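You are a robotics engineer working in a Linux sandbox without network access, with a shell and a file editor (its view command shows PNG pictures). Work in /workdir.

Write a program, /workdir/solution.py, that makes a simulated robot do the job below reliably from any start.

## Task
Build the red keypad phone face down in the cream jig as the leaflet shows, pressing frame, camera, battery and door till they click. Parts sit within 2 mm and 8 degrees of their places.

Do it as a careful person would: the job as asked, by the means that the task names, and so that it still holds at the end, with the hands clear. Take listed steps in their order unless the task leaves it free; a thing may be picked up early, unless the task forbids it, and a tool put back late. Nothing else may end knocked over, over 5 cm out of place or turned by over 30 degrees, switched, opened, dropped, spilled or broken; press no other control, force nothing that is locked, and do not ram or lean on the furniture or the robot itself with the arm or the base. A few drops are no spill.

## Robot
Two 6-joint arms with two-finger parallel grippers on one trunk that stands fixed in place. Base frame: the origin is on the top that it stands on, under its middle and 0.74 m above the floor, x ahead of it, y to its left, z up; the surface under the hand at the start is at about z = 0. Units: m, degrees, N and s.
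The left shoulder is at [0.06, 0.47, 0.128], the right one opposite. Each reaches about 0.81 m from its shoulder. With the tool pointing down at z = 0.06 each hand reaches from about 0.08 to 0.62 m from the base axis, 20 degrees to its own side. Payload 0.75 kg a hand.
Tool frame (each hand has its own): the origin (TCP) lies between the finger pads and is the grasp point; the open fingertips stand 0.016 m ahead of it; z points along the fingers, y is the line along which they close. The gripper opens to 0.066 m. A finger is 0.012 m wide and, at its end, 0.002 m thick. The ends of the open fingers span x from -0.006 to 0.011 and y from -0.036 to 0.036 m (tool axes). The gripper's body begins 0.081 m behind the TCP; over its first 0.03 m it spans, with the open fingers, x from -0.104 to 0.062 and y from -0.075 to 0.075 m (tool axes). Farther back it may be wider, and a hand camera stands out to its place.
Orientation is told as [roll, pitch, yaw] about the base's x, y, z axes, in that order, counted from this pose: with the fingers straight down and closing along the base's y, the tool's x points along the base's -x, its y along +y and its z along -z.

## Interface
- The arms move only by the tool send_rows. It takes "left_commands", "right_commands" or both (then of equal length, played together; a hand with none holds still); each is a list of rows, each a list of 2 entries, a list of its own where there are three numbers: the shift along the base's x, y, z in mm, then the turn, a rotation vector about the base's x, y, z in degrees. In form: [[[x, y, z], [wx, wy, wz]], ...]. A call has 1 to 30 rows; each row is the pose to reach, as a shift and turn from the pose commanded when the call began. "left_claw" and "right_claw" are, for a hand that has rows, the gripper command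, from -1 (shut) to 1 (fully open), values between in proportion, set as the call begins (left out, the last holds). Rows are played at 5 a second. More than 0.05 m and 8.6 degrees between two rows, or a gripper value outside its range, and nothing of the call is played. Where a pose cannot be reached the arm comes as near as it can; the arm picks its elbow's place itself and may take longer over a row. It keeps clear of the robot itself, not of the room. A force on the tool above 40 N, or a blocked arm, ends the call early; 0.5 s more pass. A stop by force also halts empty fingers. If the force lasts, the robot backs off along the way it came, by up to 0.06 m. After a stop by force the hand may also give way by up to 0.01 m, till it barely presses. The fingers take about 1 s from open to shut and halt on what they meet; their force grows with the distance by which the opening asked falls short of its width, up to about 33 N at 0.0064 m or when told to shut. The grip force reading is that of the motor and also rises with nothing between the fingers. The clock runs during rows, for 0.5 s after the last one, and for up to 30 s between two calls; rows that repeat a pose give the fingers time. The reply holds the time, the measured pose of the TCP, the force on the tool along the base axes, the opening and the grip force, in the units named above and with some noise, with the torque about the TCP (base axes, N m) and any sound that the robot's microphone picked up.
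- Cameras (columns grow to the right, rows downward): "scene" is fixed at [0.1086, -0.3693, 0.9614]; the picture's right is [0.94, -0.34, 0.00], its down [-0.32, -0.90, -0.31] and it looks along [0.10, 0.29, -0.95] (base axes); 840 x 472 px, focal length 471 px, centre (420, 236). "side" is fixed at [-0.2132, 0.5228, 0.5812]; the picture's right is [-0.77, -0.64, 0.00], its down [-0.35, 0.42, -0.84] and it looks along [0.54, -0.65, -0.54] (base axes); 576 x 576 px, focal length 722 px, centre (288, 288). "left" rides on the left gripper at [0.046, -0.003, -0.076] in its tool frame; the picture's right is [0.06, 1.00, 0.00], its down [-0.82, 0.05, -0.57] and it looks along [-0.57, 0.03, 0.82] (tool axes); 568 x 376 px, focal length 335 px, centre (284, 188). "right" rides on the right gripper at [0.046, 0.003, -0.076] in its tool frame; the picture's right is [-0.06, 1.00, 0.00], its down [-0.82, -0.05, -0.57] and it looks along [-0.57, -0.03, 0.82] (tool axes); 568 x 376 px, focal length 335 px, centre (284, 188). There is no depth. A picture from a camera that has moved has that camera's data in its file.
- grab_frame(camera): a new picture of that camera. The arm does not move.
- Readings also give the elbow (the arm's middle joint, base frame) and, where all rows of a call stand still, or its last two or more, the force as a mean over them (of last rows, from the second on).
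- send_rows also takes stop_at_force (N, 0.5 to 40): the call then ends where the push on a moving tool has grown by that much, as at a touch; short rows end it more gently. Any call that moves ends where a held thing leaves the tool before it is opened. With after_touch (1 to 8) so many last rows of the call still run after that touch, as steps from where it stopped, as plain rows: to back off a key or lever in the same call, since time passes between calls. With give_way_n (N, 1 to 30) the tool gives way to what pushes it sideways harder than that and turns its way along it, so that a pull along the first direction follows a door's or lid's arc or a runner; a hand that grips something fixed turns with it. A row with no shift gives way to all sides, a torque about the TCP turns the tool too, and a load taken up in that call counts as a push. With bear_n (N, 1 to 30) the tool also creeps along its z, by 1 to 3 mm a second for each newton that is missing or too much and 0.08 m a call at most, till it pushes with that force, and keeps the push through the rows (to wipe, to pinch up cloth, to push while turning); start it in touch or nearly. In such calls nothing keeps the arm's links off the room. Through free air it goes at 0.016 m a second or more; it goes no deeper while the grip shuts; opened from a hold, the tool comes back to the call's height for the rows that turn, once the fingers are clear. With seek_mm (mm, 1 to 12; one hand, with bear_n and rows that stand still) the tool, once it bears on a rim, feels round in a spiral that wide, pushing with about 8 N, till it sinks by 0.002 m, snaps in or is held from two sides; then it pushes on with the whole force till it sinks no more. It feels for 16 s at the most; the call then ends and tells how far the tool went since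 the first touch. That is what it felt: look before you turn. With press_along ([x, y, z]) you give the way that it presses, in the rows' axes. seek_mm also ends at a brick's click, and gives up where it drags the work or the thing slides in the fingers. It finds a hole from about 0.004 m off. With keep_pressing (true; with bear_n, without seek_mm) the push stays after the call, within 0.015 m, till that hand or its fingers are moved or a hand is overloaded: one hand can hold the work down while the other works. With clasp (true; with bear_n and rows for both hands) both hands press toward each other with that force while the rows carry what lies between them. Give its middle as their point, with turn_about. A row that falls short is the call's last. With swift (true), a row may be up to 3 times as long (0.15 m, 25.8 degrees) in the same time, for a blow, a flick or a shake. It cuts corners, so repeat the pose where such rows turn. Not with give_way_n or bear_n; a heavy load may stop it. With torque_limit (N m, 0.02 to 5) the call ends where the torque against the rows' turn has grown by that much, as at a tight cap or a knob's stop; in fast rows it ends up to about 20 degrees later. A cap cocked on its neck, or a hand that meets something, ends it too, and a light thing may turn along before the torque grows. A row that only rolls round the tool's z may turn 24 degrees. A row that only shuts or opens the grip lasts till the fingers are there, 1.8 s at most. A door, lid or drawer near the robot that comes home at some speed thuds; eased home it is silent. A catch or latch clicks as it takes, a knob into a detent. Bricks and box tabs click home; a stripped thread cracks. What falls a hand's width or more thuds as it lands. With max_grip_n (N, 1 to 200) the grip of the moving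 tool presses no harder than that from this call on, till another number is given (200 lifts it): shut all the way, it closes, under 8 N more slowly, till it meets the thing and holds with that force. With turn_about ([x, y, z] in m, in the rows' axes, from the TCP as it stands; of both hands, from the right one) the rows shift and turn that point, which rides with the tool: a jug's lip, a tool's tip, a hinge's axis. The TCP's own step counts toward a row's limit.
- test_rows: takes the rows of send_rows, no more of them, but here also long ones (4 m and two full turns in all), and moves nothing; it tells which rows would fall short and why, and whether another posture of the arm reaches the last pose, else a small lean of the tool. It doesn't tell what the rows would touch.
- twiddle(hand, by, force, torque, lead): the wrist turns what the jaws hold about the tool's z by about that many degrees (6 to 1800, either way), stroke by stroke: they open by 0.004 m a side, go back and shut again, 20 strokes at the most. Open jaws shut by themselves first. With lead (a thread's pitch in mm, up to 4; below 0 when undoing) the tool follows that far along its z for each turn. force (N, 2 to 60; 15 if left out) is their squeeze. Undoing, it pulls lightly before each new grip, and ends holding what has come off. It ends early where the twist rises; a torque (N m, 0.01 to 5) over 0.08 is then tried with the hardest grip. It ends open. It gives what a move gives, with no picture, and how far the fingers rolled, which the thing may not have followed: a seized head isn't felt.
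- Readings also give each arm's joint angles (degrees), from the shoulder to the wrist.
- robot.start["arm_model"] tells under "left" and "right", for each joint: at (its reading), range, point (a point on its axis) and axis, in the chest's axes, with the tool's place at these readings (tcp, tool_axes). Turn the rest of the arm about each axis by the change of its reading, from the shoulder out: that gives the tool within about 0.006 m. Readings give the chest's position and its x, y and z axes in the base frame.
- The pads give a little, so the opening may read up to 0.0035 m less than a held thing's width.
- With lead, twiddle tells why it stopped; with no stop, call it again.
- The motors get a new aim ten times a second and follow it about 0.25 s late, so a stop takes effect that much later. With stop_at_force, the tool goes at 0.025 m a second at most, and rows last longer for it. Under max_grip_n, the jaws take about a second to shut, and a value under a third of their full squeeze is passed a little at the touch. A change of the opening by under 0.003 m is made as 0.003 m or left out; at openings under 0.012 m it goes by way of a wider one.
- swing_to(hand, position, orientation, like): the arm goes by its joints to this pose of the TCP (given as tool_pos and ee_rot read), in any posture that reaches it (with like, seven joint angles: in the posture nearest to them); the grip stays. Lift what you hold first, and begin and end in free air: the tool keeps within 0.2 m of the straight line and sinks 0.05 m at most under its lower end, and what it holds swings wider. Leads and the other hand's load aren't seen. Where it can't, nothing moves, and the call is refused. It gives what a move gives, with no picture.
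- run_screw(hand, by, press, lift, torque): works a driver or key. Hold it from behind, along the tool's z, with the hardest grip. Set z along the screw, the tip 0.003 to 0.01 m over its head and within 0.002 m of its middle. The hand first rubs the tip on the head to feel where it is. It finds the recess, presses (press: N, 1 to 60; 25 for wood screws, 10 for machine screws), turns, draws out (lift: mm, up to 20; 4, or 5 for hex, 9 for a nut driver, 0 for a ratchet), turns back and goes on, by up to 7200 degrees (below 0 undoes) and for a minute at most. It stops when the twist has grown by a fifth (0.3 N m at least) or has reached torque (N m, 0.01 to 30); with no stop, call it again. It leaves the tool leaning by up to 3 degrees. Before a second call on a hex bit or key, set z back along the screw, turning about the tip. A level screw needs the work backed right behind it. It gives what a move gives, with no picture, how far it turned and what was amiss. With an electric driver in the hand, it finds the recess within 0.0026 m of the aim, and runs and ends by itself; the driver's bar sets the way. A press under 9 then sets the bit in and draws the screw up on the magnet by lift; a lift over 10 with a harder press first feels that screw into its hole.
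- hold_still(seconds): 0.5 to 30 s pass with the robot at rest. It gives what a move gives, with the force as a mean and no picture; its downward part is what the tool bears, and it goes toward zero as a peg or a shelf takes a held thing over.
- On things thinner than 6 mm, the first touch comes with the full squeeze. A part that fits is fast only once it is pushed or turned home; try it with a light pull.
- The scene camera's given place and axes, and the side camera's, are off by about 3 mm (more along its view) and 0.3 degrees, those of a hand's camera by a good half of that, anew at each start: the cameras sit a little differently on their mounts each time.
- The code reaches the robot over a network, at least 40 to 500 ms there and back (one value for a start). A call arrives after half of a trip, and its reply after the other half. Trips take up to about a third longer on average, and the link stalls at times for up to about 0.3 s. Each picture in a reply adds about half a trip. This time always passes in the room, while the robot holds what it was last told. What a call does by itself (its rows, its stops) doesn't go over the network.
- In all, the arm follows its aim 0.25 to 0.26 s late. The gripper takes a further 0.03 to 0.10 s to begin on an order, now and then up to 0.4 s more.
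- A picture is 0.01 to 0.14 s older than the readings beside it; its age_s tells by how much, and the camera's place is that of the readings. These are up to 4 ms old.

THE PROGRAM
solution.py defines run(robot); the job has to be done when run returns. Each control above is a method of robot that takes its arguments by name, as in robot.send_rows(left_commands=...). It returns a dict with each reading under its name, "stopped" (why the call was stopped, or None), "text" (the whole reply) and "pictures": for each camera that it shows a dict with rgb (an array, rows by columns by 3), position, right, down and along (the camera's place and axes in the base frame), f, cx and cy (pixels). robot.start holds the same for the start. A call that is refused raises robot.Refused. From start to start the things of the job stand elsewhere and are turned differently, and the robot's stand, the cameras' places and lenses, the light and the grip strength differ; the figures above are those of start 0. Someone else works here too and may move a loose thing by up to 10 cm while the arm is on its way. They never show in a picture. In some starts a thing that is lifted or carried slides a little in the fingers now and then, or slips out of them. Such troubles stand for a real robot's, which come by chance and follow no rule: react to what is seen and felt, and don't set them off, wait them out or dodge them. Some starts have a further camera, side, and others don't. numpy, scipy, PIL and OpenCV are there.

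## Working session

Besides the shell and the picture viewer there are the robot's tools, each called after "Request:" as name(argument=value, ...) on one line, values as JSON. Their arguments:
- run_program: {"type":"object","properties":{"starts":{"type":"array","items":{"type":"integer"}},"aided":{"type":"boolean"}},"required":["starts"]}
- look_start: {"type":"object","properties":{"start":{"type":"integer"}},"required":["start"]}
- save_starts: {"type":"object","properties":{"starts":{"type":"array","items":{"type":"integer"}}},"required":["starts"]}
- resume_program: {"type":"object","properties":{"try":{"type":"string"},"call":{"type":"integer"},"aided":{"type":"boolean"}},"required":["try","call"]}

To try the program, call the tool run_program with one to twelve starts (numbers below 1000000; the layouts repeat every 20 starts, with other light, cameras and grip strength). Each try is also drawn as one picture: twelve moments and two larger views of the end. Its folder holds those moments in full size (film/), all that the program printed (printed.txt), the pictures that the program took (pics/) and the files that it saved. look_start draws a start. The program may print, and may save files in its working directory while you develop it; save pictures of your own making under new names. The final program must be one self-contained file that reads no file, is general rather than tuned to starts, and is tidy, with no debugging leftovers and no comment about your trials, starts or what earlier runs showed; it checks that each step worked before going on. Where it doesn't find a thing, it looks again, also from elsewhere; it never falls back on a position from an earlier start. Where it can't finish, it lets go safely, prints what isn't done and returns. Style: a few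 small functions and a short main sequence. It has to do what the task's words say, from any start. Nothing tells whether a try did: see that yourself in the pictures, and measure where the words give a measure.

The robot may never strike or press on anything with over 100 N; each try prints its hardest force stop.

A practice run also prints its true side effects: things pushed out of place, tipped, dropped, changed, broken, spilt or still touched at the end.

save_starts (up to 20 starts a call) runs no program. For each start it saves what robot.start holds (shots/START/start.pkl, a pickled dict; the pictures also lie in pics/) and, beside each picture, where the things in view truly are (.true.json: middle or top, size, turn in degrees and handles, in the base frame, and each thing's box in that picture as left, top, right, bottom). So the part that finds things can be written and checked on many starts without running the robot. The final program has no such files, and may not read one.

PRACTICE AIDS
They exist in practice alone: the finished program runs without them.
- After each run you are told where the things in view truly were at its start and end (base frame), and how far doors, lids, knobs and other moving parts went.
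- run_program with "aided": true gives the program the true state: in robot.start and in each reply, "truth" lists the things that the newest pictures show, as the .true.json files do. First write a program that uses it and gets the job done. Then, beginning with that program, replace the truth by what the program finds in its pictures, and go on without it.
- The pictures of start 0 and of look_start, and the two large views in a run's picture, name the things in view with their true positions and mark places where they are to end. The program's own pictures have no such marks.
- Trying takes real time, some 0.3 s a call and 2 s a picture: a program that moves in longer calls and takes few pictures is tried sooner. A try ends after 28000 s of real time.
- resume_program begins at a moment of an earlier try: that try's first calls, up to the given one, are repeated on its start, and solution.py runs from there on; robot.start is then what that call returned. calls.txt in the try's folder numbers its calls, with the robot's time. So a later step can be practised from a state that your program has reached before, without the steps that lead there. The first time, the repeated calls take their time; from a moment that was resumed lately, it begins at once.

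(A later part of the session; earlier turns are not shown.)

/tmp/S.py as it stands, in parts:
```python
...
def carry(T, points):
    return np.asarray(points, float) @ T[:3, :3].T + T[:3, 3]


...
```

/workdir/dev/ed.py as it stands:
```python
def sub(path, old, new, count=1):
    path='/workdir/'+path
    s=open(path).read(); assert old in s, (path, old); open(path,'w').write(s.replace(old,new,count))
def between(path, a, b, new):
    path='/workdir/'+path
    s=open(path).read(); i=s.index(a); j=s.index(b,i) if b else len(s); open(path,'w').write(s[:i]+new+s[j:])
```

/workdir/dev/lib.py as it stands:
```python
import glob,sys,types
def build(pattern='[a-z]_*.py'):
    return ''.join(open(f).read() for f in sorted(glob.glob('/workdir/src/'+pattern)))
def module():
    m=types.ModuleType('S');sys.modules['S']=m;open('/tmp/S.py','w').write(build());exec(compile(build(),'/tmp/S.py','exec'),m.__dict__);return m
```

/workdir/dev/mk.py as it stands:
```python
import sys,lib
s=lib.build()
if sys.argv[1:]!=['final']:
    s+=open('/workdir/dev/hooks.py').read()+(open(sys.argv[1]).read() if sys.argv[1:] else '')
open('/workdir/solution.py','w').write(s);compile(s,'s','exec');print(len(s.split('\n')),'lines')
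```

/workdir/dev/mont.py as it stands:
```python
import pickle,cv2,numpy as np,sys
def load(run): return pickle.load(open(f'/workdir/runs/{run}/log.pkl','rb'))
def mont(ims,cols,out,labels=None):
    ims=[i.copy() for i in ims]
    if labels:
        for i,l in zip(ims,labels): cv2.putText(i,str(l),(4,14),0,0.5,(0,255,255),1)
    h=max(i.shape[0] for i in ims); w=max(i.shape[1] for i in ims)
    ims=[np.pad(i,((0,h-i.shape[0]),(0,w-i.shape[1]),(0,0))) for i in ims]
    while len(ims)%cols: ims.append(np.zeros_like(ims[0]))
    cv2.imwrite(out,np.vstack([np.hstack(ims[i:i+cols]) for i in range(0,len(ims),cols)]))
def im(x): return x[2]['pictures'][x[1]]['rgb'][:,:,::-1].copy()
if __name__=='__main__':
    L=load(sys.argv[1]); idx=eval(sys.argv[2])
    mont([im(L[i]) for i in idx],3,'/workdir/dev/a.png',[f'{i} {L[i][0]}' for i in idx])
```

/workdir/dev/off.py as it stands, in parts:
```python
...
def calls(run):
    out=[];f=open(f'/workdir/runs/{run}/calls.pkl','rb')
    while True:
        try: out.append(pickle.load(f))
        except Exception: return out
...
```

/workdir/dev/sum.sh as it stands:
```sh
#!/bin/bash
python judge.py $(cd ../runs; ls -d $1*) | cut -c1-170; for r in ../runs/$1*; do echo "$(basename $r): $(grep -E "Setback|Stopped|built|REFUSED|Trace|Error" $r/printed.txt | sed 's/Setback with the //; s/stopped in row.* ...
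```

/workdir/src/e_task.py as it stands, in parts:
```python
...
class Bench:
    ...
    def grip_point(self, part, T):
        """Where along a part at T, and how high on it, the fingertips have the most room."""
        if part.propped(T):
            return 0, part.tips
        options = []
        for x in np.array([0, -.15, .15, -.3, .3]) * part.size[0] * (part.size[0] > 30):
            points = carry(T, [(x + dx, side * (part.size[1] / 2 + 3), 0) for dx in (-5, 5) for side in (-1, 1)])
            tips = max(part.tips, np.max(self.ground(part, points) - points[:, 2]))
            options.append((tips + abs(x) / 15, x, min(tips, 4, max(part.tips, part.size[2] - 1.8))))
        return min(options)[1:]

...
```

Request:
resume_program(try="056_start68", call=260, aided=true)

```text
start 68: the program ran to its end; ended at 1247 s after 341 calls; force stops 0; side effects: none; picture: runs/058_start68/film.png
truly, at the start (base frame, m): front housing middle [0.233, 0.127, 0.02], turned -91.0 degrees; rubber keymat middle [0.312, 0.163, 0.018], turned -91.0 degrees; display module middle [0.31, 0.087, 0.018], turned -91.0 degrees; keypad circuit board middle [0.391, 0.124, 0.017], turned -91.0 degrees; loudspeaker middle [0.235, -0.268, 0.018], turned -100.0 degrees; sim card middle [0.217, -0.372, 0.016], turned -100.0 degrees; middle frame middle [0.348, -0.065, 0.005], turned 99.0 degrees; keypad battery middle [0.303, -0.33, 0.019], turned -100.0 degrees; battery door middle [0.091, -0.108, 0.004], turned -65.0 degrees; housing parts rest middle [0.313, 0.126, 0.008], turned -91.0 degrees; small parts rest middle [0.234, -0.319, 0.008], turned -100.0 degrees; keypad phone leaflet middle [0.559, 0.013, 0.133], turned -91.0 degrees; torch module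 middle [0.29, 0.265, 0.014], turned -90.0 degrees; charge indicator middle [0.235, 0.265, 0.014], turned -90.0 degrees; port cover middle [0.395, 0.265, 0.02], turned -90.0 degrees; circuit parts rest middle [0.318, 0.325, 0.008], turned -90.0 degrees
truly, at the end (base frame, m): front housing middle [0.26, -0.09, 0.016], turned -90.0 degrees; rubber keymat middle [0.26, -0.069, 0.015], turned -90.0 degrees; display module middle [0.26, -0.113, 0.015], turned -90.0 degrees; keypad circuit board middle [0.26, -0.091, 0.018], turned -90.0 degrees; loudspeaker middle [0.235, -0.268, 0.018], turned -100.0 degrees; vibration motor middle [0.226, -0.322, 0.018], turned -100.0 degrees; sim card middle [0.217, -0.372, 0.016], turned -100.0 degrees; middle frame middle [0.26, -0.09, 0.02], turned -90.0 degrees; camera module middle [0.145, -0.354, 0.019], turned -100.0 degrees; keypad battery middle [0.303, -0.33, 0.019], turned -100.0 degrees; battery door middle [0.091, -0.108, 0.004], turned -65.0 degrees; spring plate middle [0.24, 0.36, 0.018], turned -90.0 degrees; copper contact plate middle [0.318, 0.36, 0.021], turned -90.0 degrees; small parts rest middle [0.234, -0.319, 0.008], turned -100.0 degrees; circuit parts rest middle [0.318, 0.325, 0.008], turned -90.0 degrees; charge indicator middle [0.235, 0.265, 0.014], turned -90.0 degrees
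```

```bash
cd /workdir; cat runs/058_start68/printed.txt | cut -c1-200 | head -70; cat dev/hooks.py | head -120
```

```text
   rec #265 circuit board 0.75 [296.63 -46.72  11.81 -14.62   3.3  -83.78]
   rec #268 circuit board 0.75 [296.5  -47.14  11.03 -14.89   3.16 -83.86]
   tri 0.74 [296.49 -47.03  11.19 -14.72   3.21 -83.84]
 located #268 circuit board left [296.49 -47.03  11.19 -83.84] true [302. -42.   3.  22. -83.  15.]
   settle True 1 calls [-0.6  -0.19  0.91  0.16  0.36 -0.4 ]
Setback with the circuit board: the fingers do not get round it
   rec #277 circuit board 0.62 [296.24 -46.73  11.36 -14.76   3.38 -84.05]
   rec #280 circuit board 0.75 [296.54 -46.93  11.02 -14.9    3.14 -83.85]
   tri 0.61 [296.51 -46.87  11.1  -14.91   3.17 -83.9 ]
 located #280 circuit board left [296.51 -46.87  11.1  -83.9 ] true [302. -42.   3.  22. -83.  15.]
   rec #283 middle frame 0.98 [344.79 -70.28  -0.24  -0.47  -0.57  99.47]
   rec #283 battery door None None
   settle True 3 calls [-0.42  0.78 -0.48 -0.06  0.13 -0.13]
   drag [31.86 14.5 ] 21 [35.35 17.49 -0.22]
 shoved #312 middle frame [381.22 -51.08  -0.24  99.47]
   rec #314 circuit board 0.85 [302.62 -44.26   7.69 -20.66   0.12 -86.23]
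   rec #317 circuit board 0.89 [302.56 -44.58   7.81 -20.86   0.1  -86.25]
   tri 0.85 [302.56 -44.57   7.8  -20.77   0.09 -86.25]
 located #317 circuit board left [302.56 -44.57   7.8  -86.25] true [309. -39.   0.  18. -85.  21.]
   settle True 3 calls [ 0.29  0.25  0.94  0.18  0.04 -0.3 ]
   settle False 8 calls [ 1.47  0.61  1.83  0.46 -0.81 -0.03]
Setback with the circuit board: the fingers missed it
   rec #336 circuit board 0.91 [302.11 -44.63   7.65 -20.86  -0.17 -86.27]
   rec #339 circuit board 0.88 [302.57 -44.74   7.62 -20.89   0.05 -86.26]
   tri 0.78 [302.55 -44.75   7.59 -20.84  -0.04 -86.28]
 located #339 circuit board left [302.55 -44.75   7.59 -86.28] true [309. -39.   0.  18. -85.  21.]
   rec #342 middle frame 0.93 [379.98 -54.91  -0.77   0.25  -0.28  97.97]
   rec #342 battery door None None
   settle True 2 calls [ 0.24 -0.07  0.25 -0.11  0.18  0.21]
   drag [15.5  31.38] 22 [18.   33.22 -8.24]
 shoved #371 circuit board [321.08 -10.42   0.91 -86.28]
   rec #373 circuit board 0.95 [313.11 -15.98  -0.04   0.09   0.11 -86.63]
   rec #376 circuit board 0.77 [313.14 -15.89   0.26  -0.04   0.07 -86.62]
   tri 0.78 [313.14 -15.92   0.22   0.04   0.1  -86.62]
 located #376 circuit board left [313.14 -15.92   0.22 -86.62] true [318. -10.   0.   3. -85.   0.]
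   settle True 4 calls [-0.11 -0.09  0.54  0.1  -0.16 -0.24]
 picked #386 width 42.2 force 8.6 hold [15.99  0.   -4.56  0.   11.44  0.  ]
   ! #387 send_rows stopped in row 5 (left hand): the held thing left the tool; the commanded pose is now the measured one ['stopped in row 5 (left hand): the held thing left the tool; the commanded p
Setback with the circuit board: stopped in row 5 (left hand): the held thing left the tool; the commanded pose is now the measured one
   rec #392 circuit board None None
   rec #400 circuit board 0.71 [315.2  -26.46   0.02  -0.43   0.2  -63.12]
   rec #403 circuit board 0.92 [315.54 -26.57   0.32   0.08   0.04 -62.92]
   tri 0.71 [315.54 -26.56   0.29  -0.19   0.01 -63.  ]
 located #403 circuit board left [315.54 -26.56   0.29 -63.  ] true [321. -21.   0.   3. -62.   0.]
Setback with the circuit board: the arm does not follow
   rec #412 circuit board 0.90 [315.48 -26.21   0.28   0.14   0.09 -63.04]
   rec #415 circuit board 0.89 [315.48 -26.71   0.11   0.11   0.08 -62.91]
   tri 0.90 [315.46 -26.66   0.19   0.11   0.13 -62.96]
 located #415 circuit board left [315.46 -26.66   0.19 -62.96] true [321. -21.   0.   3. -62.   0.]
   rec #418 middle frame 0.94 [380.58 -55.15  -0.81   0.11  -0.16  97.96]
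   rec #418 battery door None None
   settle True 3 calls [ 0.55  0.35 -0.04  0.08 -0.11 -0.11]
   drag [32.23 13.65] 20 [32.94 15.94 -0.13]
 shoved #446 middle frame [413.14 -38.14  -0.81  97.96]
   rec #448 circuit board 0.92 [315.61 -26.22   0.25   0.04   0.09 -62.99]
   rec #451 circuit board 0.92 [315.44 -26.55   0.46   0.08   0.08 -62.99]
   tri 0.92 [315.44 -26.53   0.47   0.05   0.09 -62.99]
 located #451 circuit board left [315.44 -26.53   0.47 -62.99] true [321. -21.   0.   3. -62.   0.]
Setback with the circuit board: the arm does not follow
   rec #460 circuit board 0.90 [315.38 -26.15   0.17   0.09   0.13 -63.03]
   rec #463 circuit board 0.92 [315.52 -26.68   0.31   0.08   0.11 -62.94]
   tri 0.90 [315.5  -26.64   0.35   0.06   0.15 -62.98]
 located #463 circuit board left [315.5  -26.64   0.35 -62.98] true [321. -21.   0.   3. -62.   0.]
   rec #466 middle frame 0.92 [413.47 -39.65  -0.65   0.37  -0.25  95.98]
   rec #466 battery door None None
   settle True 4 calls [ 0.28 -0.61  0.43  0.   -0.17 -0.29]
   drag [14.67  3.12] 11 [15.71  5.08 -0.05]
 shoved #486 circuit board [329.87 -20.42   0.35 -62.98]
   rec #488 circuit board 0.72 [332.19 -20.57   0.42  -0.35   0.18 -64.55]
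   rec #491 circuit board 0.97 [332.82 -20.12   0.35   0.16   0.09 -64.36]


# ======== dev hooks
import pickle, time, os, traceback
np.set_printoptions(precision=2, suppress=True, linewidth=200)
NM={'display':'display module','keymat':'rubber keymat','circuit board':'keypad circuit board','camera':'camera module','SIM card':'sim card','battery':'keypad battery'}
class Spy:
    def __init__(s, robot):
        s.r, s.start, s.Refused, s.n, s.truth, s.t = robot, robot.start, robot.Refused, BASE, {}, 0
        s.f = open('calls.pkl', 'wb'); pickle.dump(('start', {}, robot.start), s.f)
    def __getattr__(s, name):
        def call(**kw):
            try: r = getattr(s.r, name)(**kw)
            except s.Refused as e:
                s.n += 1; print('   REFUSED', name, e); pickle.dump((name, kw, None), s.f); raise
            s.n += 1; s.last = r; s.t = r.get('t', s.t); pickle.dump((name, kw, r), s.f); s.f.flush()
            for t in r.get('truth') or []: s.truth[t['name']] = t
            extra = [l for l in r['text'].split('\n') if not l.startswith(('t:', 'left', 'right', 'chest', 'stops so far')) and l.strip()]
            if name != 'grab_frame' and (extra or r['stopped']): print('   ! #%d' % s.n, name, r['stopped'], extra)
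            return r
        return call
SPY = None; VIEWS = []; VERB = 1
def p6(T): return np.r_[T[:3, 3], Rotation.from_matrix(T[:3, :3]).as_euler('xyz', degrees=True)]
def tr(name):
    t = SPY.truth.get(NM.get(name, name))
    return t and np.r_[np.array(t['centre'][:2]) * 1000, np.array(t['foot_top_z']) * 1000, t['yaw'], t['tilt']].round(1)
def after(owner, name, fn):
    old = owner[name] if isinstance(owner, dict) else getattr(owner, name)
    def new(*a, **k):
        n0 = SPY.n; r = old(*a, **k); fn(r, n0, *a, **k); return r
    if isinstance(owner, dict): owner[name] = new
    else: setattr(owner, name, new)
LAST = [0, 0]; SIGHTS = []
def _s(r, n0, s, view, edges, guess, *a, **k):
    LAST[:] = s, guess; SIGHTS.append(s)
    if VERB > 1: print('     sight n%d score %.2f shown %.2f' % (len(edges), s.score, s.shown), local_gap(s.pose, guess))
after(Sighting, '__init__', _s)
after(Arm, 'settle', lambda r, n0, s, goal, *a, **k: VERB and print('   settle %s %d calls' % (r, SPY.n - n0), local_gap(s.hand, goal)))
INH = [None]
after(globals(), 'in_hand', lambda r, n0, *a: INH.__setitem__(0, r))
SEAT = [None]
after(Bench, 'seat', lambda r, n0, *a: SEAT.__setitem__(0, r))
after(Bench, 'aim', lambda r, n0, s, p: VERB and print('   aim #%d' % SPY.n, '%.2f' % INH[0].score, 'hold', p6(s.held), 'on seat', local_gap(s.busy.hand @ s.held, SEAT[0]), 'base', p6(p.base.built)[[0, 1, 5]], 'true', tr(p.name)))
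after(Arm, 'look', lambda r, n0, s: VIEWS.append((SPY.n - BASE, s.side, s.q.copy(), s.opening, r.pose)))
after(globals(), 'calibrate', lambda r, n0, arm, jig: print('cal', arm.side, arm.error, p6(arm.jig), 't', SPY.t))
after(Bench, 'locate', lambda r, n0, s, p: print(' located #%d' % SPY.n, p.name, s.busy.side, p6(p.pose)[[0, 1, 2, 5]], 'true', tr(p.name)))
after(Bench, 'pick', lambda r, n0, s, p: print(' picked #%d' % SPY.n, 'width %.1f' % s.busy.opening, 'force', s.busy.reply[s.busy.side + '_grasp_force'], 'hold', p6(s.held)))
after(globals(), 'recognise', lambda r, n0, v, p, *a, **k: VERB and print('   rec #%d' % SPY.n, p.name, r and '%.2f' % r.score, r and p6(r.pose)))
after(Bench, 'inspect', lambda r, n0, s, p: print(' inspect #%d' % SPY.n, 'miss %.2f' % r[1], ' '.join('%.2f' % x.score for x in SIGHTS[-2:]), p6(p.offset)[[0, 1, 5]], 'true', tr(p.name)))
after(Bench, 'press', lambda r, n0, s, p, *a: print(' press #%d' % SPY.n, 'height %.2f' % r, 'F', FORCE[-2]))
after(globals(), 'triangulate', lambda r, n0, *a: VERB and print('   tri %.2f' % r[1], p6(r[0])))
FORCE = []; FITS = []
after(Arm, 'bear', lambda r, n0, s, q, f, *a, **k: FORCE.append(-f[2]))
def _f(r, n0, s, p):
    if p in FITS: return print("RECHECK #%d" % SPY.n, p.name)
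    FITS.append(p); print('FIT #%d t%.0f' % (SPY.n, SPY.t), p.name); save(s)
after(Bench, 'fit', _f)
def save(b):
    r = b.robot; b.robot = None
    for a in b.arms: a.robot = None
    import io
    st = dict(arms=[dict(a.__dict__) for a in b.arms], busy=b.busy and b.busy.side, plates=b.plates, takers=[t.taker and t.taker.side for t in b.parts], firsts=[t.first for t in b.parts], things=[(t.pose, t.built if t.fitted or not t.base else None) for t in [b.jig] + b.parts])
    pickle.dump(st, open('state_%d.pkl' % (SPY.n), 'wb')); b.robot = r
    for a in b.arms: a.robot = r
def restore(robot, path):
    st = pickle.load(open(path, 'rb')); b = Bench.__new__(Bench); b.robot = robot; b.jig, b.parts = kit(); b.held = b.taken = None; b.misses = 0; b.arms = []; b.plates = st.get('plates', [])
    for t, T in zip(b.parts, st.get('firsts', [])): t.first = T
    for d in st['arms']:
        a = Arm.__new__(Arm); a.__dict__.update(d); a.robot = robot; a.clicks = 0; a.error = np.r_[a.error, 0, 0][:16]; b.arms.append(a)
    for t, s in zip(b.parts, st.get('takers', [])): t.taker = {a.side: a for a in b.arms}.get(s)
    b.busy = {a.side: a for a in b.arms}.get(st['busy'])
    for t, (T, B) in zip([b.jig] + b.parts, st['things']):
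        t.pose = T
        if t.base and B is not None: t.fitted, t.offset = True, level(inv(t.base.built @ t.seat) @ B, 0)
    return b
BASE = 0; final_run = run; main = None
def run(robot):
    global SPY
    SPY = Spy(robot); t0 = time.time()
    try: (main or final_run)(SPY)
    except Exception: print(traceback.format_exc()[-1200:])
    pickle.dump(VIEWS, open('views.pkl', 'wb')); print('calls', SPY.n, 'sim', SPY.t, 'real %.0f' % (time.time() - t0), 'cpu %.0f' % time.process_time(), 'fitted', len(FITS), ' ' * 3000)

def orbit(b, arm, places, stances, dist=128):
    b.use(arm)
    for place in places:
        for st in stances:
            goal = arm.vantage(carry(arm.jig, place), dist, *st)
            goal = raised(goal, max(0, 36 - goal[2, 3]))
            if arm.joints(goal) is not None and not arm.intrusion(goal): arm.travel(goal, OPEN); arm.look()
_drag = Arm.drag
def drag(s, way, sink):
    H = s.hand; old = s.bear; log = []
    def b(*a, **k): old(*a, **k); log.append(gap(s.hand, H)[:3])
    s.bear = b
    try: return _drag(s, way, sink)
    finally: del s.bear; print('   drag', way, len(log), log[-1])
Arm.drag = drag
after(Bench,'shove',lambda r,n0,s,p,*a: print(' shoved #%d'%SPY.n,p.name,p6(p.pose)[[0,1,2,5]]))
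```

```bash
cd /workdir; cat runs/058_start68/printed.txt | cut -c1-200 | tail -n +70; cat dev/off.py
```

```text
   rec #491 circuit board 0.97 [332.82 -20.12   0.35   0.16   0.09 -64.36]
   tri 0.72 [332.8  -20.11   0.37  -0.13   0.05 -64.44]
 located #491 circuit board left [332.8  -20.11   0.37 -64.44] true [338. -14.   0.   3. -63.   0.]
   settle True 6 calls [-0.59 -0.03 -0.54 -0.17  0.12 -0.3 ]
 picked #503 width 42.2 force 7.7 hold [ 0.76  0.   -1.77  0.   14.73  0.  ]
   ! #504 send_rows stopped in row 9 (left hand): the held thing left the tool; the commanded pose is now the measured one ['stopped in row 9 (left hand): the held thing left the tool; the commanded p
Setback with the circuit board: stopped in row 9 (left hand): the held thing left the tool; the commanded pose is now the measured one
 inspect #510 miss 8.02 0.37 0.91 [-8.02  1.07  2.04] true [261. -82.  16.  23. -88.   2.]
   rec #512 circuit board 0.93 [254.1  -86.3   18.42  -0.02   2.01 -89.14]
   rec #515 circuit board 0.89 [253.85 -86.82  18.09   0.1    1.89 -89.14]
   tri 0.81 [253.86 -86.75  18.17   0.04   1.96 -89.14]
 located #515 circuit board left [253.86 -86.75  18.17 -89.14] true [261. -82.  16.  23. -88.   2.]
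   settle True 3 calls [-0.04  0.01  0.1   0.06 -0.05 -0.14]
   settle False 8 calls [-1.25 -0.53 -1.61 -0.03  0.33 -0.13]
 picked #530 width 42.2 force 8.4 hold [ 1.3   0.   -0.4   0.   14.51  0.  ]
   aim #532 0.98 hold [ 1.92  0.05 -0.48  0.37 16.45  0.5 ] on seat [ 1.19 -3.14 12.31  0.21  1.92  0.18] base [ 0.33 -0.33 -0.03] true [256. -91.  28.  35. -90.   2.]
   settle True 3 calls [-0.52  0.01  0.2   0.08  0.18  0.12]
   settle True 2 calls [-0.13  0.09 -0.41  0.11 -0.02  0.02]
   aim #538 0.95 hold [ 1.95  0.07 -0.56  0.46 16.48  0.5 ] on seat [0.11 0.04 2.88 0.24 0.09 0.02] base [ 0.33 -0.33 -0.03] true [260. -90.  20.  24. -90.   0.]
 inspect #543 miss 0.23 0.80 0.81 [-0.04  0.01  0.13] true [261. -91.  17.  20. -90.   0.]
   settle True 2 calls [ 0.4  -0.53  0.34 -0.19  0.28 -0.11]
 press #550 height -0.19 F 3
 inspect #552 miss 0.06 0.84 0.84 [-0.06  0.01 -0.04] true [260. -91.  17.  20. -90.   0.]
FIT #552 t1146 circuit board
   rec #556 middle frame 0.99 [411.31 -35.84   0.31  -0.2    0.18  97.4 ]
   rec #559 middle frame 0.93 [412.07 -35.     2.1    0.03   0.14  97.02]
   tri 0.93 [412.05 -34.98   1.86  -0.12   0.22  97.2 ]
 located #559 middle frame right [412.05 -34.98   1.86  97.2 ] true [418. -32.   0.   9.  97.   0.]
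   settle True 4 calls [ 0.72  0.03 -0.47  0.01  0.12 -0.03]
   settle False 8 calls [-0.32  0.47 -2.65  0.16  0.25  0.25]
 picked #574 width 47.3 force 15.1 hold [ 0.48  0.    0.06  0.   -0.27  0.  ]
   aim #576 0.98 hold [-0.08 -0.02 -0.75 -0.25  0.01 -0.04] on seat [-1.   -0.82 15.33 -0.41  0.33  0.26] base [ 0.33  0.06 -0.04] true [259. -90.  30.  40. -90.   0.]
   settle True 3 calls [ 0.13 -0.58  0.62 -0.11 -0.16 -0.03]
   settle True 2 calls [ 0.07 -0.07 -0.58 -0.03  0.04 -0.01]
   aim #582 1.00 hold [-0.05 -0.03 -0.8  -0.34  0.   -0.03] on seat [-0.39  0.18  6.53 -0.11  0.06  0.01] base [ 0.33  0.06 -0.04] true [260. -90.  22.  31. -90.   0.]
 inspect #586 miss 0.17 0.99 0.99 [-0.09  0.14 -0.04] true [260. -90.  17.  26. -90.   0.]
   settle True 2 calls [ 0.55 -0.69 -0.16  0.   -0.1   0.23]
   ! #595 send_rows None ['heard: snap']
 press #597 height -1.05 F 20
 inspect #599 miss 0.12 0.95 0.95 [-0.01 -0.05  0.07] true [260. -90.  16.  25. -90.   0.]
FIT #599 t1240 middle frame
calls 601 sim 1246.7 real 744 cpu 95 fitted 7                                                                                                                                                           
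import lib;S=lib.module()
import pickle,numpy as np,cv2,glob,types
from scipy.spatial.transform import Rotation
np.set_printoptions(precision=2,suppress=True,linewidth=200)
def p6(T): return np.r_[T[:3,3],Rotation.from_matrix(T[:3,:3]).as_euler('xyz',degrees=True)]
def calls(run):
    out=[];f=open(f'/workdir/runs/{run}/calls.pkl','rb')
    while True:
        try: out.append(pickle.load(f))
        except Exception: return out
def views(run): return pickle.load(open(f'/workdir/runs/{run}/views.pkl','rb'))
def state(run,n=None):
    fs=sorted(glob.glob(f'/workdir/runs/{run}/state_*.pkl'),key=lambda f:int(f.split('_')[-1][:-4]))
    st=pickle.load(open(fs[-1] if n is None else f'/workdir/runs/{run}/state_{n}.pkl','rb'));A={}
    for d in st['arms']:
        a=S.Arm.__new__(S.Arm);a.__dict__.update(d);a.error=np.r_[a.error,0,0][:16];A[a.side]=a
    return A,st
def view(C,rec,arm=None):
    n,side,q,op,T=rec;v=S.View(C[n][2]['pictures'][side]);v.pose=T if arm is None else arm.camera_at(q,arm.error)
    if arm is None: return v
    v.bare=v.without();H=arm.hand_at(q)
    return v.without(*[S.carry(H,S.finger(b,op,s)) for b in(S.BLADE,S.KNUCKLE) for s in(1,-1)])
def bgr(v,g=.8): return np.ascontiguousarray((np.clip(v.image,0,1)**g*255).astype('u1')[:,:,::-1])
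def overlay(v,items,box=None,k=2,g=.8):
    a=bgr(v,g);a[v.clear<.5]//=2
    x0,y0,x1,y1=box or (0,0,a.shape[1],a.shape[0]);a=cv2.resize(a[y0:y1,x0:x1],None,fx=k,fy=k,interpolation=cv2.INTER_CUBIC)
    for edges,T in items:
        Tc=S.inv(v.pose)@T;d,J,sh,ok=S.trace(v,edges,Tc,1.5)
        for u,e,o,s in zip(v.pixels(S.carry(Tc,S.facing(edges,S.inv(Tc)[:3,3]))),d,ok,sh):
            if s: cv2.circle(a,tuple(np.round(((u-(x0,y0)+.5)*k-.5)*16).astype(int).tolist()),14,(0,255,0) if o and abs(e)<.7 else (0,0,255),-1,cv2.LINE_AA,4)
    return a
from mont import mont
def rect(v,T,z,box,k=10,g=.6):
    x0,x1,y0,y1=box
    X,Y=np.meshgrid(np.arange(x0,x1,1/k),np.arange(y1,y0,-1/k));P=np.stack([X,Y,0*X+z],-1)
    a=S.lookup(v.image,v.pixels(S.carry(S.inv(v.pose)@T,P)));a=np.ascontiguousarray((np.clip(a,0,1)**g*255).astype('u1')[:,:,::-1])
    for x in range(int(np.ceil(x0)),int(x1)+1):
        u=int((x-x0)*k);cv2.line(a,(u,0),(u,9 if x%5==0 else 4),(0,255,255),1)
        if x%10==0: cv2.putText(a,str(x),(u-8,22),0,.4,(0,255,255),1)
    for y in range(int(np.ceil(y0)),int(y1)+1):
        u=int((y1-y)*k);cv2.line(a,(0,u),(9 if y%5==0 else 4,u),(0,255,255),1)
        if y%10==0: cv2.putText(a,str(y),(11,u+4),0,.4,(0,255,255),1)
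    return a
def jigviews(run,stn=None,lo=0):
    """views of a run with pose given in the jig's frame"""
    C=calls(run);A,st=state(run,stn);jig,_=S.kit();out=[]
    for rec in views(run):
        if rec[0]<lo: continue
        arm=A[rec[1]];v=view(C,rec,arm);j=S.Sighting(v,jig.edges,arm.jig,(1.5,1.5,1,.3,.3,.5),(6,4,3,2,1.5,1.5))
        v.pose=S.inv(j.pose)@v.pose;v.n=rec[0];v.j=j;v.off=S.local_gap(j.pose,arm.jig);out.append(v)
    return out
def fitedges(vs,f,x0,free=None,T=np.eye(4),verbose=True):
    x=np.array(x0,float);free=list(range(len(x))) if free is None else free
    for reach in (5,3,2,1.5,1.5):
        rows=[];rhs=[];E=f(*x);tot=0
        for v in vs:
            Tc=S.inv(v.pose)@T;d,J,sh,ok=S.trace(v,E,Tc,reach);eye=S.inv(Tc)[:3,3];P=S.facing(E,eye);tot+=sh.sum()
            cols=[]
            for i in free:
                y=x.copy();y[i]+=1e-3;E2=f(*y)
                if len(E2)!=len(E): y[i]-=2e-3;E2=f(*y);cols.append(np.sum(J[:,:3]*(P-S.facing(E2,eye)),1)/1e-3)
                else: cols.append(np.sum(J[:,:3]*(S.facing(E2,eye)-P),1)/1e-3)
            rows.append(np.array(cols).T[ok]);rhs.append(d[ok])
        J=np.vstack(rows);d=np.concatenate(rhs);s=np.zeros(len(free))
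        for _ in range(6):
            w=1/(1+((d-J@s)/max(.5,.3*reach))**2)**2;H=J.T*w@J+np.eye(len(free))*.5;s=np.linalg.solve(H,J.T*w@d)
        x[free]+=s
    r=d-J@s
    if verbose: print(x,'in %.2f med %.2f'%(np.sum(abs(r)<.7)/tot,np.median(abs(r))))
    return x
```

```bash
cd /workdir/dev; python - <<'E'
from off import *
C=calls('058_start68')
for n in list(range(400,412))+list(range(449,460)):
    name,kw,r=C[n-260]
    if r is None: print(n,name,'refused');continue
    if name=='grab_frame': print(n,name);continue
    rows=kw.get('left_commands')
    print(n,name,len(rows) if rows else '', np.array(rows[-1]).ravel() if rows else '', '|', np.array(r['left_tool_pos'])*1000, r['left_ee_rot'], r['left_joint angles'], r['left_wrist_force'], r['left_gripper_width'])
E
```

```text
400 grab_frame
401 send_rows 13 [-19.61 -21.75 -11.99 -14.55   0.53  68.37] | [321.1 -14.   43.8] [0.8, -11.9, -63.9] [61.8, 36.1, 0.0, 72.6, -0.4, 59.5, -2.0] [1.2, -0.8, 2.1] 0.0601
402 swing_to   | [320.4 -14.2  42.9] [0.7, -11.8, -63.9] [61.8, 36.1, 0.0, 72.7, -0.4, 59.4, -1.9] [0.1, 1.7, 1.0] 0.0601
403 grab_frame
404 grab_frame
405 send_rows 1 [0. 0. 0. 0. 0. 0.] | [320.3 -14.1  41. ] [0.8, -11.9, -63.9] [61.9, 36.2, 0.0, 73.0, -0.4, 59.0, -1.8] [1.6, -2.3, 2.3] 0.051
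406 send_rows 11 [  6.96  -1.33 -20.96  -1.28  -0.87   0.33] | [322.1 -15.7  24.9] [0.7, -13.0, -63.7] [61.7, 37.1, 0.0, 74.8, -0.3, 55.2, -1.9] [-4.5, 6.0, 8.4] 0.051
407 send_rows 6 [ 0. -0.  0.  0.  0.  0.] | [322.2 -16.   24.9] [0.7, -13.1, -63.8] [61.7, 37.1, 0.0, 74.7, -0.2, 55.1, -2.0] [-2.1, 4.7, 8.4] 0.051
408 send_rows 6 [-0.  0. -0. -0. -0.  0.] | [322.3 -15.9  24.9] [0.8, -13.1, -63.6] [61.8, 37.1, 0.0, 74.8, -0.4, 55.0, -1.6] [-2.4, 2.5, 10.3] 0.051
409 send_rows 9 [ 0.95 -3.24 62.3  -1.91 -0.83 -0.1 ] | [322.5 -17.2  66.8] [0.7, -13.3, -63.6] [61.8, 34.4, 0.0, 71.2, -0.3, 61.1, -1.7] [-0.1, -2.5, -2.5] 0.051
410 swing_to   | [322.7 -17.4  67.2] [0.7, -13.4, -63.6] [61.8, 34.4, 0.0, 71.2, -0.3, 61.1, -1.7] [0.9, -3.4, -2.7] 0.051
411 send_rows 12 [-34.68  -5.43 -29.98   8.82  14.82  69.59] | [292.  -22.8  50.7] [2.7, 0.2, 6.1] [65.0, 46.0, 0.0, 52.4, -0.7, 84.3, 71.1] [-5.1, 10.1, -0.9] 0.066
449 send_rows 13 [ 36.41  13.13 -23.82  -5.88 -11.86 -69.4 ] | [324.1 -12.5  44. ] [0.7, -11.8, -63.2] [61.5, 36.1, 0.0, 72.5, -0.5, 59.6, -1.5] [-0.1, -1.8, 2.8] 0.0601
450 swing_to   | [324.  -12.3  43.7] [0.7, -11.8, -63.2] [61.4, 36.1, 0.0, 72.5, -0.5, 59.6, -1.5] [0.3, -0.5, 1.6] 0.0601
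451 grab_frame
452 grab_frame
453 send_rows 1 [0. 0. 0. 0. 0. 0.] | [324.  -11.6  41.6] [0.7, -11.7, -63.2] [61.4, 36.2, 0.0, 72.8, -0.4, 59.3, -1.5] [0.0, -0.3, 1.6] 0.051
454 send_rows 10 [ -1.3   -5.7  -20.8   -1.33  -0.78  -0.22] | [324.8 -12.9  25.1] [1.1, -12.9, -64.0] [61.4, 37.0, 0.0, 75.0, -0.6, 55.2, -2.2] [-2.3, 7.4, 8.5] 0.051
455 send_rows 6 [ 0. -0.  0.  0.  0.  0.] | [325.1 -13.3  25. ] [0.9, -13.0, -63.5] [61.4, 37.0, 0.0, 75.0, -0.5, 55.1, -1.7] [-4.2, 6.3, 8.8] 0.051
456 send_rows 6 [-0. -0. -0. -0. -0.  0.] | [325.1 -13.4  25. ] [0.9, -13.0, -63.5] [61.4, 37.0, 0.0, 75.0, -0.5, 55.0, -1.7] [-3.3, 7.7, 8.1] 0.051
457 send_rows 9 [ 0.83 -2.47 62.13 -1.78 -0.9  -0.29] | [325.  -15.   66.8] [0.9, -13.1, -63.7] [61.5, 34.4, 0.0, 71.3, -0.4, 61.2, -2.0] [2.3, -2.5, -1.2] 0.051
458 swing_to   | [325.  -15.2  67.2] [0.9, -13.2, -63.7] [61.5, 34.3, 0.0, 71.3, -0.4, 61.2, -2.0] [0.4, 0.0, -2.9] 0.051
459 send_rows 12 [-34.54  -6.24 -29.97   8.68  14.8   69.8 ] | [292.6 -22.2  50.5] [3.1, 0.3, 6.4] [64.9, 46.2, 0.0, 51.9, -0.7, 84.9, 71.4] [-4.0, 9.8, -1.0] 0.066
```

```bash
cd /workdir/dev; python - <<'E'
from ed import *
sub('src/e_task.py','''            points = carry(T, [(x + dx, side * (part.size[1] / 2 + 3), 0) for dx in (-5, 5) for side in (-1, 1)])
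''','''            points = carry(T, [(x + dx, side * (part.size[1] / 2 + dy), 0)
                               for dx, dy, side in itertools.product((-5, 5), (3, 6), (-1, 1))])
''')
E
cat judge.py; ./sum.sh 056; ./sum.sh 047
```

```text
# final truth of all parts relative to the housing
from off import *
import sys
DUE={'display module':(0,-22,-1),'rubber keymat':(0,22,-1),'microphone':(0,49,-1),'earpiece':(0,-49,-1),'keypad circuit board':(0,0,2),'middle frame':(0,0,4),'camera module':(0,-42,8),'vibration motor':(12,41,7),'loudspeaker':(-9,41,7.5),'sim card':(0,0,6),'keypad battery':(0,0,9),'battery door':(0,0,9)}
for run in sys.argv[1:]:
    C=calls(run);last={}
    for n,(name,kw,r) in enumerate(C):
        for t in (r or {}).get('truth') or []: last[t['name']]=n,np.array(t['centre'])*1000,t['yaw'],t['tilt']
    if 'front housing' not in last: continue
    h=last['front housing'];out=[]
    for k,d in DUE.items():
        n,c,yaw,tilt=last[k];e=c-h[1]-d;per={'microphone':90,'camera module':90,'earpiece':180}.get(k,360);dy=S.wrap(yaw-h[2],per)
        if abs(e).max()>1.1 or tilt>4 or abs(dy)>5: out.append('%s@%d %s yaw %.0f tilt %.0f'%(k.split()[-1],len(C)-n,e.round(0),dy,tilt))
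    print(run,h[1],h[2],h[3],'; '.join(out))
056_start60 [260.  10.  16.] -90.0 0 
056_start61 [260.  10.  16.] -90.0 0 
056_start64 [260. -90.  16.] -90.0 0 
056_start65 [260.  10.  16.] -90.0 0 
056_start66 [210. -40.  16.] -90.0 0 motor@1 [-1.  0.  0.] yaw 7 tilt 0; loudspeaker@1 [-1.  0.  0.] yaw -11 tilt 0
056_start67 [260.  10.  16.] -90.0 0 
056_start68 [260. -90.  16.] -90.0 0 board@1 [ 51. 110. -17.] yaw 8 tilt 0; frame@1 [ 61.  74. -13.] yaw -179 tilt 176; module@1 [-115. -222.   -5.] yaw -10 tilt 0; motor
056_start69 [260.  10.  16.] -90.0 0 motor@1 [0. 0. 0.] yaw 31 tilt 0
056_start70 [260.  10.  16.] -90.0 0 
056_start71 [260. -40.  16.] -90.0 0 
056_start72 [210. -90.  16.] -90.0 0 
056_start83 [260. -90.  16.] -90.0 0 
056_start60: 1 battery door: it is not to be seen between the fingers|1 The phone is built.|
056_start61: 1 The phone is built.|
056_start64: 1 middle frame: SLIP|1 The phone is built.|
056_start65: 1 The phone is built.|
056_start66: 1 SIM card: SLIP|1 battery: SLIP|1 The phone is built.|
056_start67: 1 The phone is built.|
056_start68: 1 circuit board: SLIP|2 circuit board: the fingers missed it|1 Stopped: the circuit board is not to be found.  |
056_start69: 1 The phone is built.|
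056_start70: 1 middle frame: SLIP|1 SIM card: SLIP|1 SIM card: the arm does not follow|1 SIM card: it lay upside down|1 The phone is built.|
056_start71: 1 The phone is built.|
056_start72: 1 circuit board: SLIP|3 circuit board: the fingers do not get round it|1 circuit board: the fingers missed it|1 The phone is built.|
056_start83: 1    REFUSED send_rows row 1 steps farther than a row can; nothing moved|1 camera: row 1 steps farther than a row can; nothing moved|1 The phone is built.|
047_start47 [260.  10.  16.] -90.0 0 
047_start48 [260. -90.  16.] -90.0 0 
047_start49 [260.  10.  16.] -90.0 0 motor@1 [0. 0. 0.] yaw 13 tilt 0
047_start50 [260.  10.  16.] -90.0 0 board@1 [ 66. -38. -10.] yaw -19 tilt 17; frame@1 [-94.  28. -15.] yaw 127 tilt 0; module@1 [ -33. -195.   -5.] yaw 1 tilt 0; motor@1
047_start52 [210. -90.  16.] -90.0 0 
047_start54 [260.  10.  16.] -90.0 0 
047_start55 [260.  10.  16.] -90.0 0 motor@1 [-1.  0.  0.] yaw 17 tilt 0
047_start56 [260. -40.  16.] -90.0 0 
047_start57 [260.  11.  16.] -90.0 0 microphone@284 [-1. -2.  0.] yaw 0 tilt 0; earpiece@282 [-1. -2.  0.] yaw 0 tilt 0
047_start58 [260. -90.  16.] -90.0 0 
047_start62 [260.  10.  16.] -90.0 0 
047_start63 [260. -90.  16.] -90.0 0 module@60 [-103. -232.  -11.] yaw -6 tilt 90; motor@58 [ -46. -281.   -5.] yaw -7 tilt 0; loudspeaker@1 [ -18. -227.   -6.] yaw -7 ti
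047_start47: 1 The phone is built.|
047_start48: 1 The phone is built.|
047_start49: 1 The phone is built.|
047_start50: 1 circuit board: SLIP|3 circuit board: the arm does not follow|2 circuit board: the fingers do not get round it|2 circuit board: the arm does not follow|2 circuit board: the fingers do not get round it|1 circuit board: SLIP|1 Stopped: the circuit board does not go in.  |
047_start52: 1 middle frame: SLIP|1 The phone is built.|
047_start54: 1 The phone is built.|
047_start55: 1 front housing: SLIP|1 The phone is built.|
047_start56: 1 SIM card: SLIP|1 battery: SLIP|1 The phone is built.|
047_start57: 1 The phone is built.|
047_start58: 1 The phone is built.|
047_start62: 1 The phone is built.|
047_start63: 11 camera: it is not to be seen between the fingers|1    REFUSED swing_to it found no way there; nothing moved|1 Stopped: the camera is not to be found.  |
```

```bash
cd /workdir; for r in 056_start69 056_start66 047_start55 047_start49; do echo == $r; awk '/FIT.* camera/,/FIT.*loudspeaker/' runs/$r/printed.txt | grep -v settle | cut -c1-200; done
```

```text
== 056_start69
FIT #378 t683 camera
   rec #380 vibration motor 1.00 [ 195.43 -198.63   16.43    0.37    0.02  -57.62]
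   rec #383 vibration motor 0.86 [ 194.18 -199.08   14.85    0.01   -0.12  -57.62]
   tri 0.75 [ 194.87 -199.92   17.18    1.53   -0.52  -57.62]
 located #383 vibration motor right [ 194.87 -199.92   17.18  -57.62] true [ 196. -195.   16.   19.  -57.    0.]
 picked #388 width 8.6 force 16.4 hold [  0.27  -0.    -0.31   0.    -6.02 180.  ]
   aim #390 0.75 hold [ -0.16  -0.03  -0.24  -0.    -6.01 180.  ] on seat [ 2.56 -2.58  7.99 -0.04 -0.77  0.25] base [ 0.1  -0.24 -0.16] true [269.  48.  29.  32. -88.   1.]
   aim #395 0.75 hold [  2.07  -0.11  -0.45  -0.01  -6.   180.  ] on seat [-2.28  0.08  2.53 -0.22 -0.19 -0.04] base [ 0.22 -0.29 -0.09] true [272.  53.  23.  27. -63.   1.]
   aim #404 0.56 hold [ -6.63  -0.03   0.48   0.01  -5.99 180.  ] on seat [ 9.06  0.09  2.99  0.04 -0.12  0.05] base [ 0.31 -0.32 -0.09] true [272.  51.  23.  30. -60.  19.]
   aim #413 0.38 hold [ -6.49  -0.04   0.46  -0.    -6.   180.  ] on seat [ 0.27  0.14  3.49 -0.03  0.01  0.11] base [ 0.29 -0.34 -0.1 ] true [272.  59.  23.  30. -60.  19.]
 inspect #418 miss inf 0.22 0.42 [0. 0. 0.] true [272.  60.  23.  27. -61.   0.]
   rec #420 vibration motor 0.97 [266.66  56.76  21.76   0.36  -0.32 -89.36]
   rec #423 vibration motor 1.00 [268.87  55.37  25.25   0.42  -0.22 -89.36]
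   tri 0.92 [268.9   55.54  24.87   1.06  -1.13 -89.34]
 located #423 vibration motor right [268.9   55.54  24.87 -89.34] true [272.  60.  23.  27. -61.   0.]
 picked #430 width 9.0 force 11.2 hold [  0.7   -0.     0.01   0.   -11.57 180.  ]
   aim #432 0.88 hold [  1.15  -0.04  -0.07  -0.02 -11.57 180.  ] on seat [-0.54  0.59 13.82 -0.06 -0.07  0.23] base [ 0.4  -0.2  -0.15] true [273.  52.  34.  37. -59.   0.]
   aim #440 0.88 hold [  1.13  -0.04  -0.05  -0.05 -11.57 180.  ] on seat [ 0.14  0.32  5.01 -0.09 -0.24  0.  ] base [ 0.43 -0.28 -0.12] true [272.  51.  25.  29. -60.   1.]
 inspect #445 miss 0.35 0.75 0.64 [-0.35  0.1   0.  ] true [272.  51.  21.  25. -59.   0.]
 press #454 height 0.16 F 3
 inspect #456 miss 0.50 0.58 0.58 [ 0.5   0.04 -0.  ] true [272.  50.  21.  25. -59.   0.]
FIT #456 t810 vibration motor
   rec #458 loudspeaker 1.00 [ 164.43 -154.17   16.27    0.19    0.27  -57.62]
   rec #461 loudspeaker 0.87 [ 163.97 -154.31   16.62   -2.82   -0.16  -57.54]
   tri 0.67 [ 164.07 -154.3    16.76   -0.01    0.13  -56.43]
 located #461 loudspeaker right [ 164.07 -154.3    16.76  -56.43] true [ 165. -149.   16.   21.  -57.    0.]
 picked #466 width 17.2 force 5.6 hold [ -0.65  -0.    -0.31   0.    -2.94 180.  ]
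   aim #468 1.00 hold [ -0.43  -0.02  -0.15  -0.01  -2.89 180.  ] on seat [ 1.16  1.35 11.73  0.04  0.12  0.25] base [ 0.43 -0.3  -0.12] true [252.  50.  33.  38. -90.   0.]
   aim #476 1.00 hold [ -0.47  -0.02  -0.01  -0.02  -2.85 180.  ] on seat [ 0.08 -0.09  3.18  0.08  0.33  0.09] base [ 0.43 -0.34 -0.1 ] true [251.  51.  24.  29. -90.   0.]
 inspect #481 miss 0.51 0.58 0.58 [ 0.51 -0.25 -0.  ] true [251.  50.  21.  26. -90.   0.]
 press #490 height 0.08 F 3
 inspect #492 miss 0.63 0.58 0.58 [ 0.63 -0.27 -0.  ] true [250.  50.  21.  26. -90.   0.]
FIT #492 t872 loudspeaker
== 056_start66
FIT #419 t711 camera
   rec #421 vibration motor 1.00 [ 234.22 -277.9    15.37    0.18   -0.01  -93.81]
   rec #424 vibration motor 0.83 [ 233.7  -278.49   16.72    0.06    0.14  -93.81]
   tri 0.83 [ 233.76 -278.12   15.91    1.21    1.08  -93.78]
 located #424 vibration motor right [ 233.76 -278.12   15.91  -93.78] true [ 234. -280.   16.   19.  -94.    0.]
 picked #427 width 8.8 force 19.4 hold [ -0.84   0.     0.28   0.    -0.05 180.  ]
   aim #429 0.75 hold [ -1.06   0.02   0.27   0.02  -0.05 180.  ] on seat [ 0.72 -3.04 10.33 -0.14 -0.4   0.08] base [ 0.46 -0.27  0.19] true [219.   0.  32.  35. -90.   1.]
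   aim #440 0.75 hold [  -1.07    0.01    0.27    0.03   -0.05 -180.  ] on seat [ 0.22  0.14  3.9  -0.01  0.02  0.  ] base [ 0.41 -0.33  0.19] true [222.   0.  25.  29. -90.   0.]
 inspect #444 miss 0.17 0.56 0.56 [ 0.17 -0.04  0.  ] true [222.   0.  21.  25. -90.   0.]
 press #450 height 0.15 F 3
 inspect #452 miss 0.22 0.64 0.61 [0.22 0.19 0.  ] true [222.   0.  21.  25. -90.   0.]
FIT #452 t765 vibration motor
   rec #454 loudspeaker 1.00 [ 238.04 -222.96   15.15    0.19    0.08  -93.81]
   rec #457 loudspeaker 0.96 [ 238.12 -222.98   15.23    0.09    0.64  -93.81]
   tri 0.98 [ 238.12 -222.91   15.06    0.13    0.95  -93.77]
 located #457 loudspeaker right [ 238.12 -222.91   15.06  -93.77] true [ 238. -225.   16.   21.  -94.    0.]
 picked #463 width 17.2 force 7.1 hold [  0.28  -0.     0.33   0.     0.05 180.  ]
   aim #465 0.67 hold [  -0.04   -0.02    0.42   -0.      0.07 -180.  ] on seat [ 2.63 -2.4   9.79 -0.09 -0.76  0.29] base [ 0.38 -0.4   0.24] true [198.  -2.  32.  37. -90.   1.]
   aim #472 0.88 hold [  -0.17   -0.04    0.51    0.01    0.1  -180.  ] on seat [ 0.46 -0.14  3.16  0.02  0.09  0.26] base [ 0.39 -0.39  0.26] true [ 200.    0.   25.   30. -102.    0.]
   aim #474 0.88 hold [  -0.2    -0.05    0.59    0.02    0.13 -180.  ] on seat [ 0.07 -0.01  3.21  0.06  0.19  0.26] base [ 0.4  -0.39  0.27] true [ 200.    1.   25.   30. -102.    0.]
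 inspect #478 miss 0.27 0.58 0.58 [ 0.27 -0.13  0.  ] true [ 200.    1.   21.   26. -102.    0.]
 press #489 height -0.33 F 3
 inspect #491 miss 0.75 0.56 0.54 [ 0.75 -0.38  0.  ] true [ 200.    0.   21.   26. -102.    0.]
FIT #491 t827 loudspeaker
== 047_start55
FIT #395 t614 camera
   rec #397 vibration motor 1.00 [ 319.86 -166.75   15.58    0.14   -0.01  -96.85]
   rec #400 vibration motor 1.00 [ 319.21 -167.47   17.1     0.03    0.1   -96.85]
   tri 1.00 [ 319.29 -167.07   16.23    0.37    0.28  -96.81]
 located #400 vibration motor right [ 319.29 -167.07   16.23  -96.81] true [ 322. -166.   16.   19.  -96.    0.]
 picked #404 width 9.3 force 5.7 hold [  0.3   -0.    -0.41   0.    -5.99 180.  ]
   aim #406 0.62 hold [  0.9    0.    -0.43  -0.01  -5.98 180.  ] on seat [ 0.05 -3.59  8.34 -0.41 -0.44  0.25] base [ 0.3  -0.23  0.16] true [268.  50.  30.  33. -72.   1.]
   aim #414 0.69 hold [  0.93   0.    -0.43   0.03  -5.98 180.  ] on seat [-0.24 -0.13  3.73  0.22  0.09 -0.24] base [ 0.35 -0.29  0.13] true [272.  51.  25.  29. -73.   0.]
 inspect #419 miss 0.23 0.64 0.64 [ 0.01 -0.23 -0.  ] true [272.  51.  21.  25. -73.   0.]
 press #427 height 0.01 F 3
 inspect #429 miss 0.26 0.69 0.83 [ 0.26 -0.26  0.  ] true [271.  50.  21.  25. -73.   0.]
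FIT #429 t665 vibration motor
   rec #431 loudspeaker 1.00 [ 325.78 -112.41   15.56    0.45    0.02  -96.85]
   rec #434 loudspeaker 0.98 [ 325.8  -112.5    16.      0.02    0.34  -96.85]
   tri 0.98 [ 325.83 -112.37   15.71    0.29    0.48  -96.7 ]
 located #434 loudspeaker right [ 325.83 -112.37   15.71  -96.7 ] true [ 328. -111.   16.   21.  -96.    0.]
 picked #442 width 17.2 force 6.7 hold [ -0.57   0.    -0.58   0.    -6.01 180.  ]
   aim #444 0.88 hold [ -0.63  -0.04  -0.47  -0.03  -5.97 180.  ] on seat [-0.29 -0.7  12.02 -0.04 -0.05  0.36] base [ 0.35 -0.36  0.15] true [250.  51.  34.  39. -90.   1.]
   aim #454 0.92 hold [ -0.63  -0.03  -0.37  -0.01  -5.93 180.  ] on seat [ 0.07  0.06  3.2   0.15  0.12 -0.05] base [ 0.35 -0.4   0.16] true [250.  51.  25.  30. -90.   0.]
 inspect #459 miss 0.49 0.56 0.56 [ 0.49 -0.44  0.  ] true [250.  50.  21.  26. -90.   0.]
 press #466 height -0.66 F 3
 inspect #468 miss 0.63 0.60 0.60 [ 0.63 -0.34  0.  ] true [250.  50.  21.  26. -90.   0.]
FIT #468 t722 loudspeaker
== 047_start49
FIT #433 t720 camera
   rec #435 vibration motor 1.00 [ 202.35 -195.12   16.38    0.33    0.09  -57.62]
   rec #438 vibration motor 0.86 [ 201.84 -195.27   16.28    0.04   -0.02  -57.62]
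   tri 0.75 [ 202.08 -195.47   16.93    1.3     0.11  -57.61]
 located #438 vibration motor right [ 202.08 -195.47   16.93  -57.61] true [ 196. -195.   16.   19.  -57.    0.]
 picked #443 width 8.7 force 15.8 hold [ -0.2    0.    -0.09   0.    -6.1  180.  ]
   aim #445 0.75 hold [  -0.03    0.01   -0.05    0.     -6.09 -180.  ] on seat [ 2.77 -2.53  7.77 -0.37 -0.94  0.42] base [ 0.28 -0.25 -0.11] true [269.  48.  28.  32. -76.   1.]
   aim #453 0.75 hold [  -0.05    0.      0.02    0.01   -6.07 -180.  ] on seat [ 0.39 -0.14  3.77  0.03 -0.1  -0.2 ] base [ 0.35 -0.3  -0.07] true [272.  51.  24.  28. -77.   0.]
 inspect #458 miss 0.29 0.89 0.89 [-0.29 -0.01  0.  ] true [272.  51.  21.  25. -77.   0.]
 press #464 height -0.13 F 3
 inspect #466 miss 0.40 0.97 0.97 [ 0.4  -0.09  0.  ] true [272.  50.  21.  25. -77.   0.]
FIT #466 t774 vibration motor
   rec #468 loudspeaker 1.00 [ 171.96 -149.47   16.44    0.07    0.18  -57.62]
   rec #471 loudspeaker 0.87 [ 171.55 -149.44   16.26    0.04    0.41  -57.62]
   tri 0.79 [ 171.69 -149.63   16.83    0.1     0.31  -57.64]
 located #471 loudspeaker right [ 171.69 -149.63   16.83  -57.64] true [ 166. -149.   16.   21.  -57.    0.]
 picked #475 width 17.3 force 7.3 hold [ -0.23  -0.    -0.08   0.    -2.94 180.  ]
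   aim #477 0.83 hold [ -0.4   -0.03  -0.07  -0.01  -2.93 180.  ] on seat [ 2.24  0.66  8.85 -0.06 -0.44  0.23] base [ 0.37 -0.37 -0.08] true [251.  49.  30.  35. -89.   0.]
   aim #485 0.79 hold [  -0.35   -0.03   -0.08    0.02   -2.93 -180.  ] on seat [ 0.1   0.12  2.41 -0.12 -0.05 -0.16] base [ 0.41 -0.39 -0.09] true [251.  51.  24.  29. -89.   1.]
 inspect #490 miss 0.35 0.65 0.65 [-0.35 -0.1  -0.  ] true [251.  51.  21.  26. -89.   0.]
 press #496 height -0.23 F 3
 inspect #498 miss 0.46 0.58 0.58 [ 0.46 -0.31 -0.  ] true [250.  50.  21.  26. -89.   0.]
FIT #498 t828 loudspeaker
```

```bash
cd /workdir/dev; awk 'length>120 {print FILENAME": "FNR": "length}' ../src/*.py; cat x2.py; python mk.py x2.py
```

```text
../src/d_arm.py: 128: 121
../src/e_task.py: 333: 122
VERB = 1
_cal = calibrate
after(Bench, 'survey', lambda r, n0, s: print('survey', [p.name for p in s.parts if p.pose is None]))
1380 lines
```

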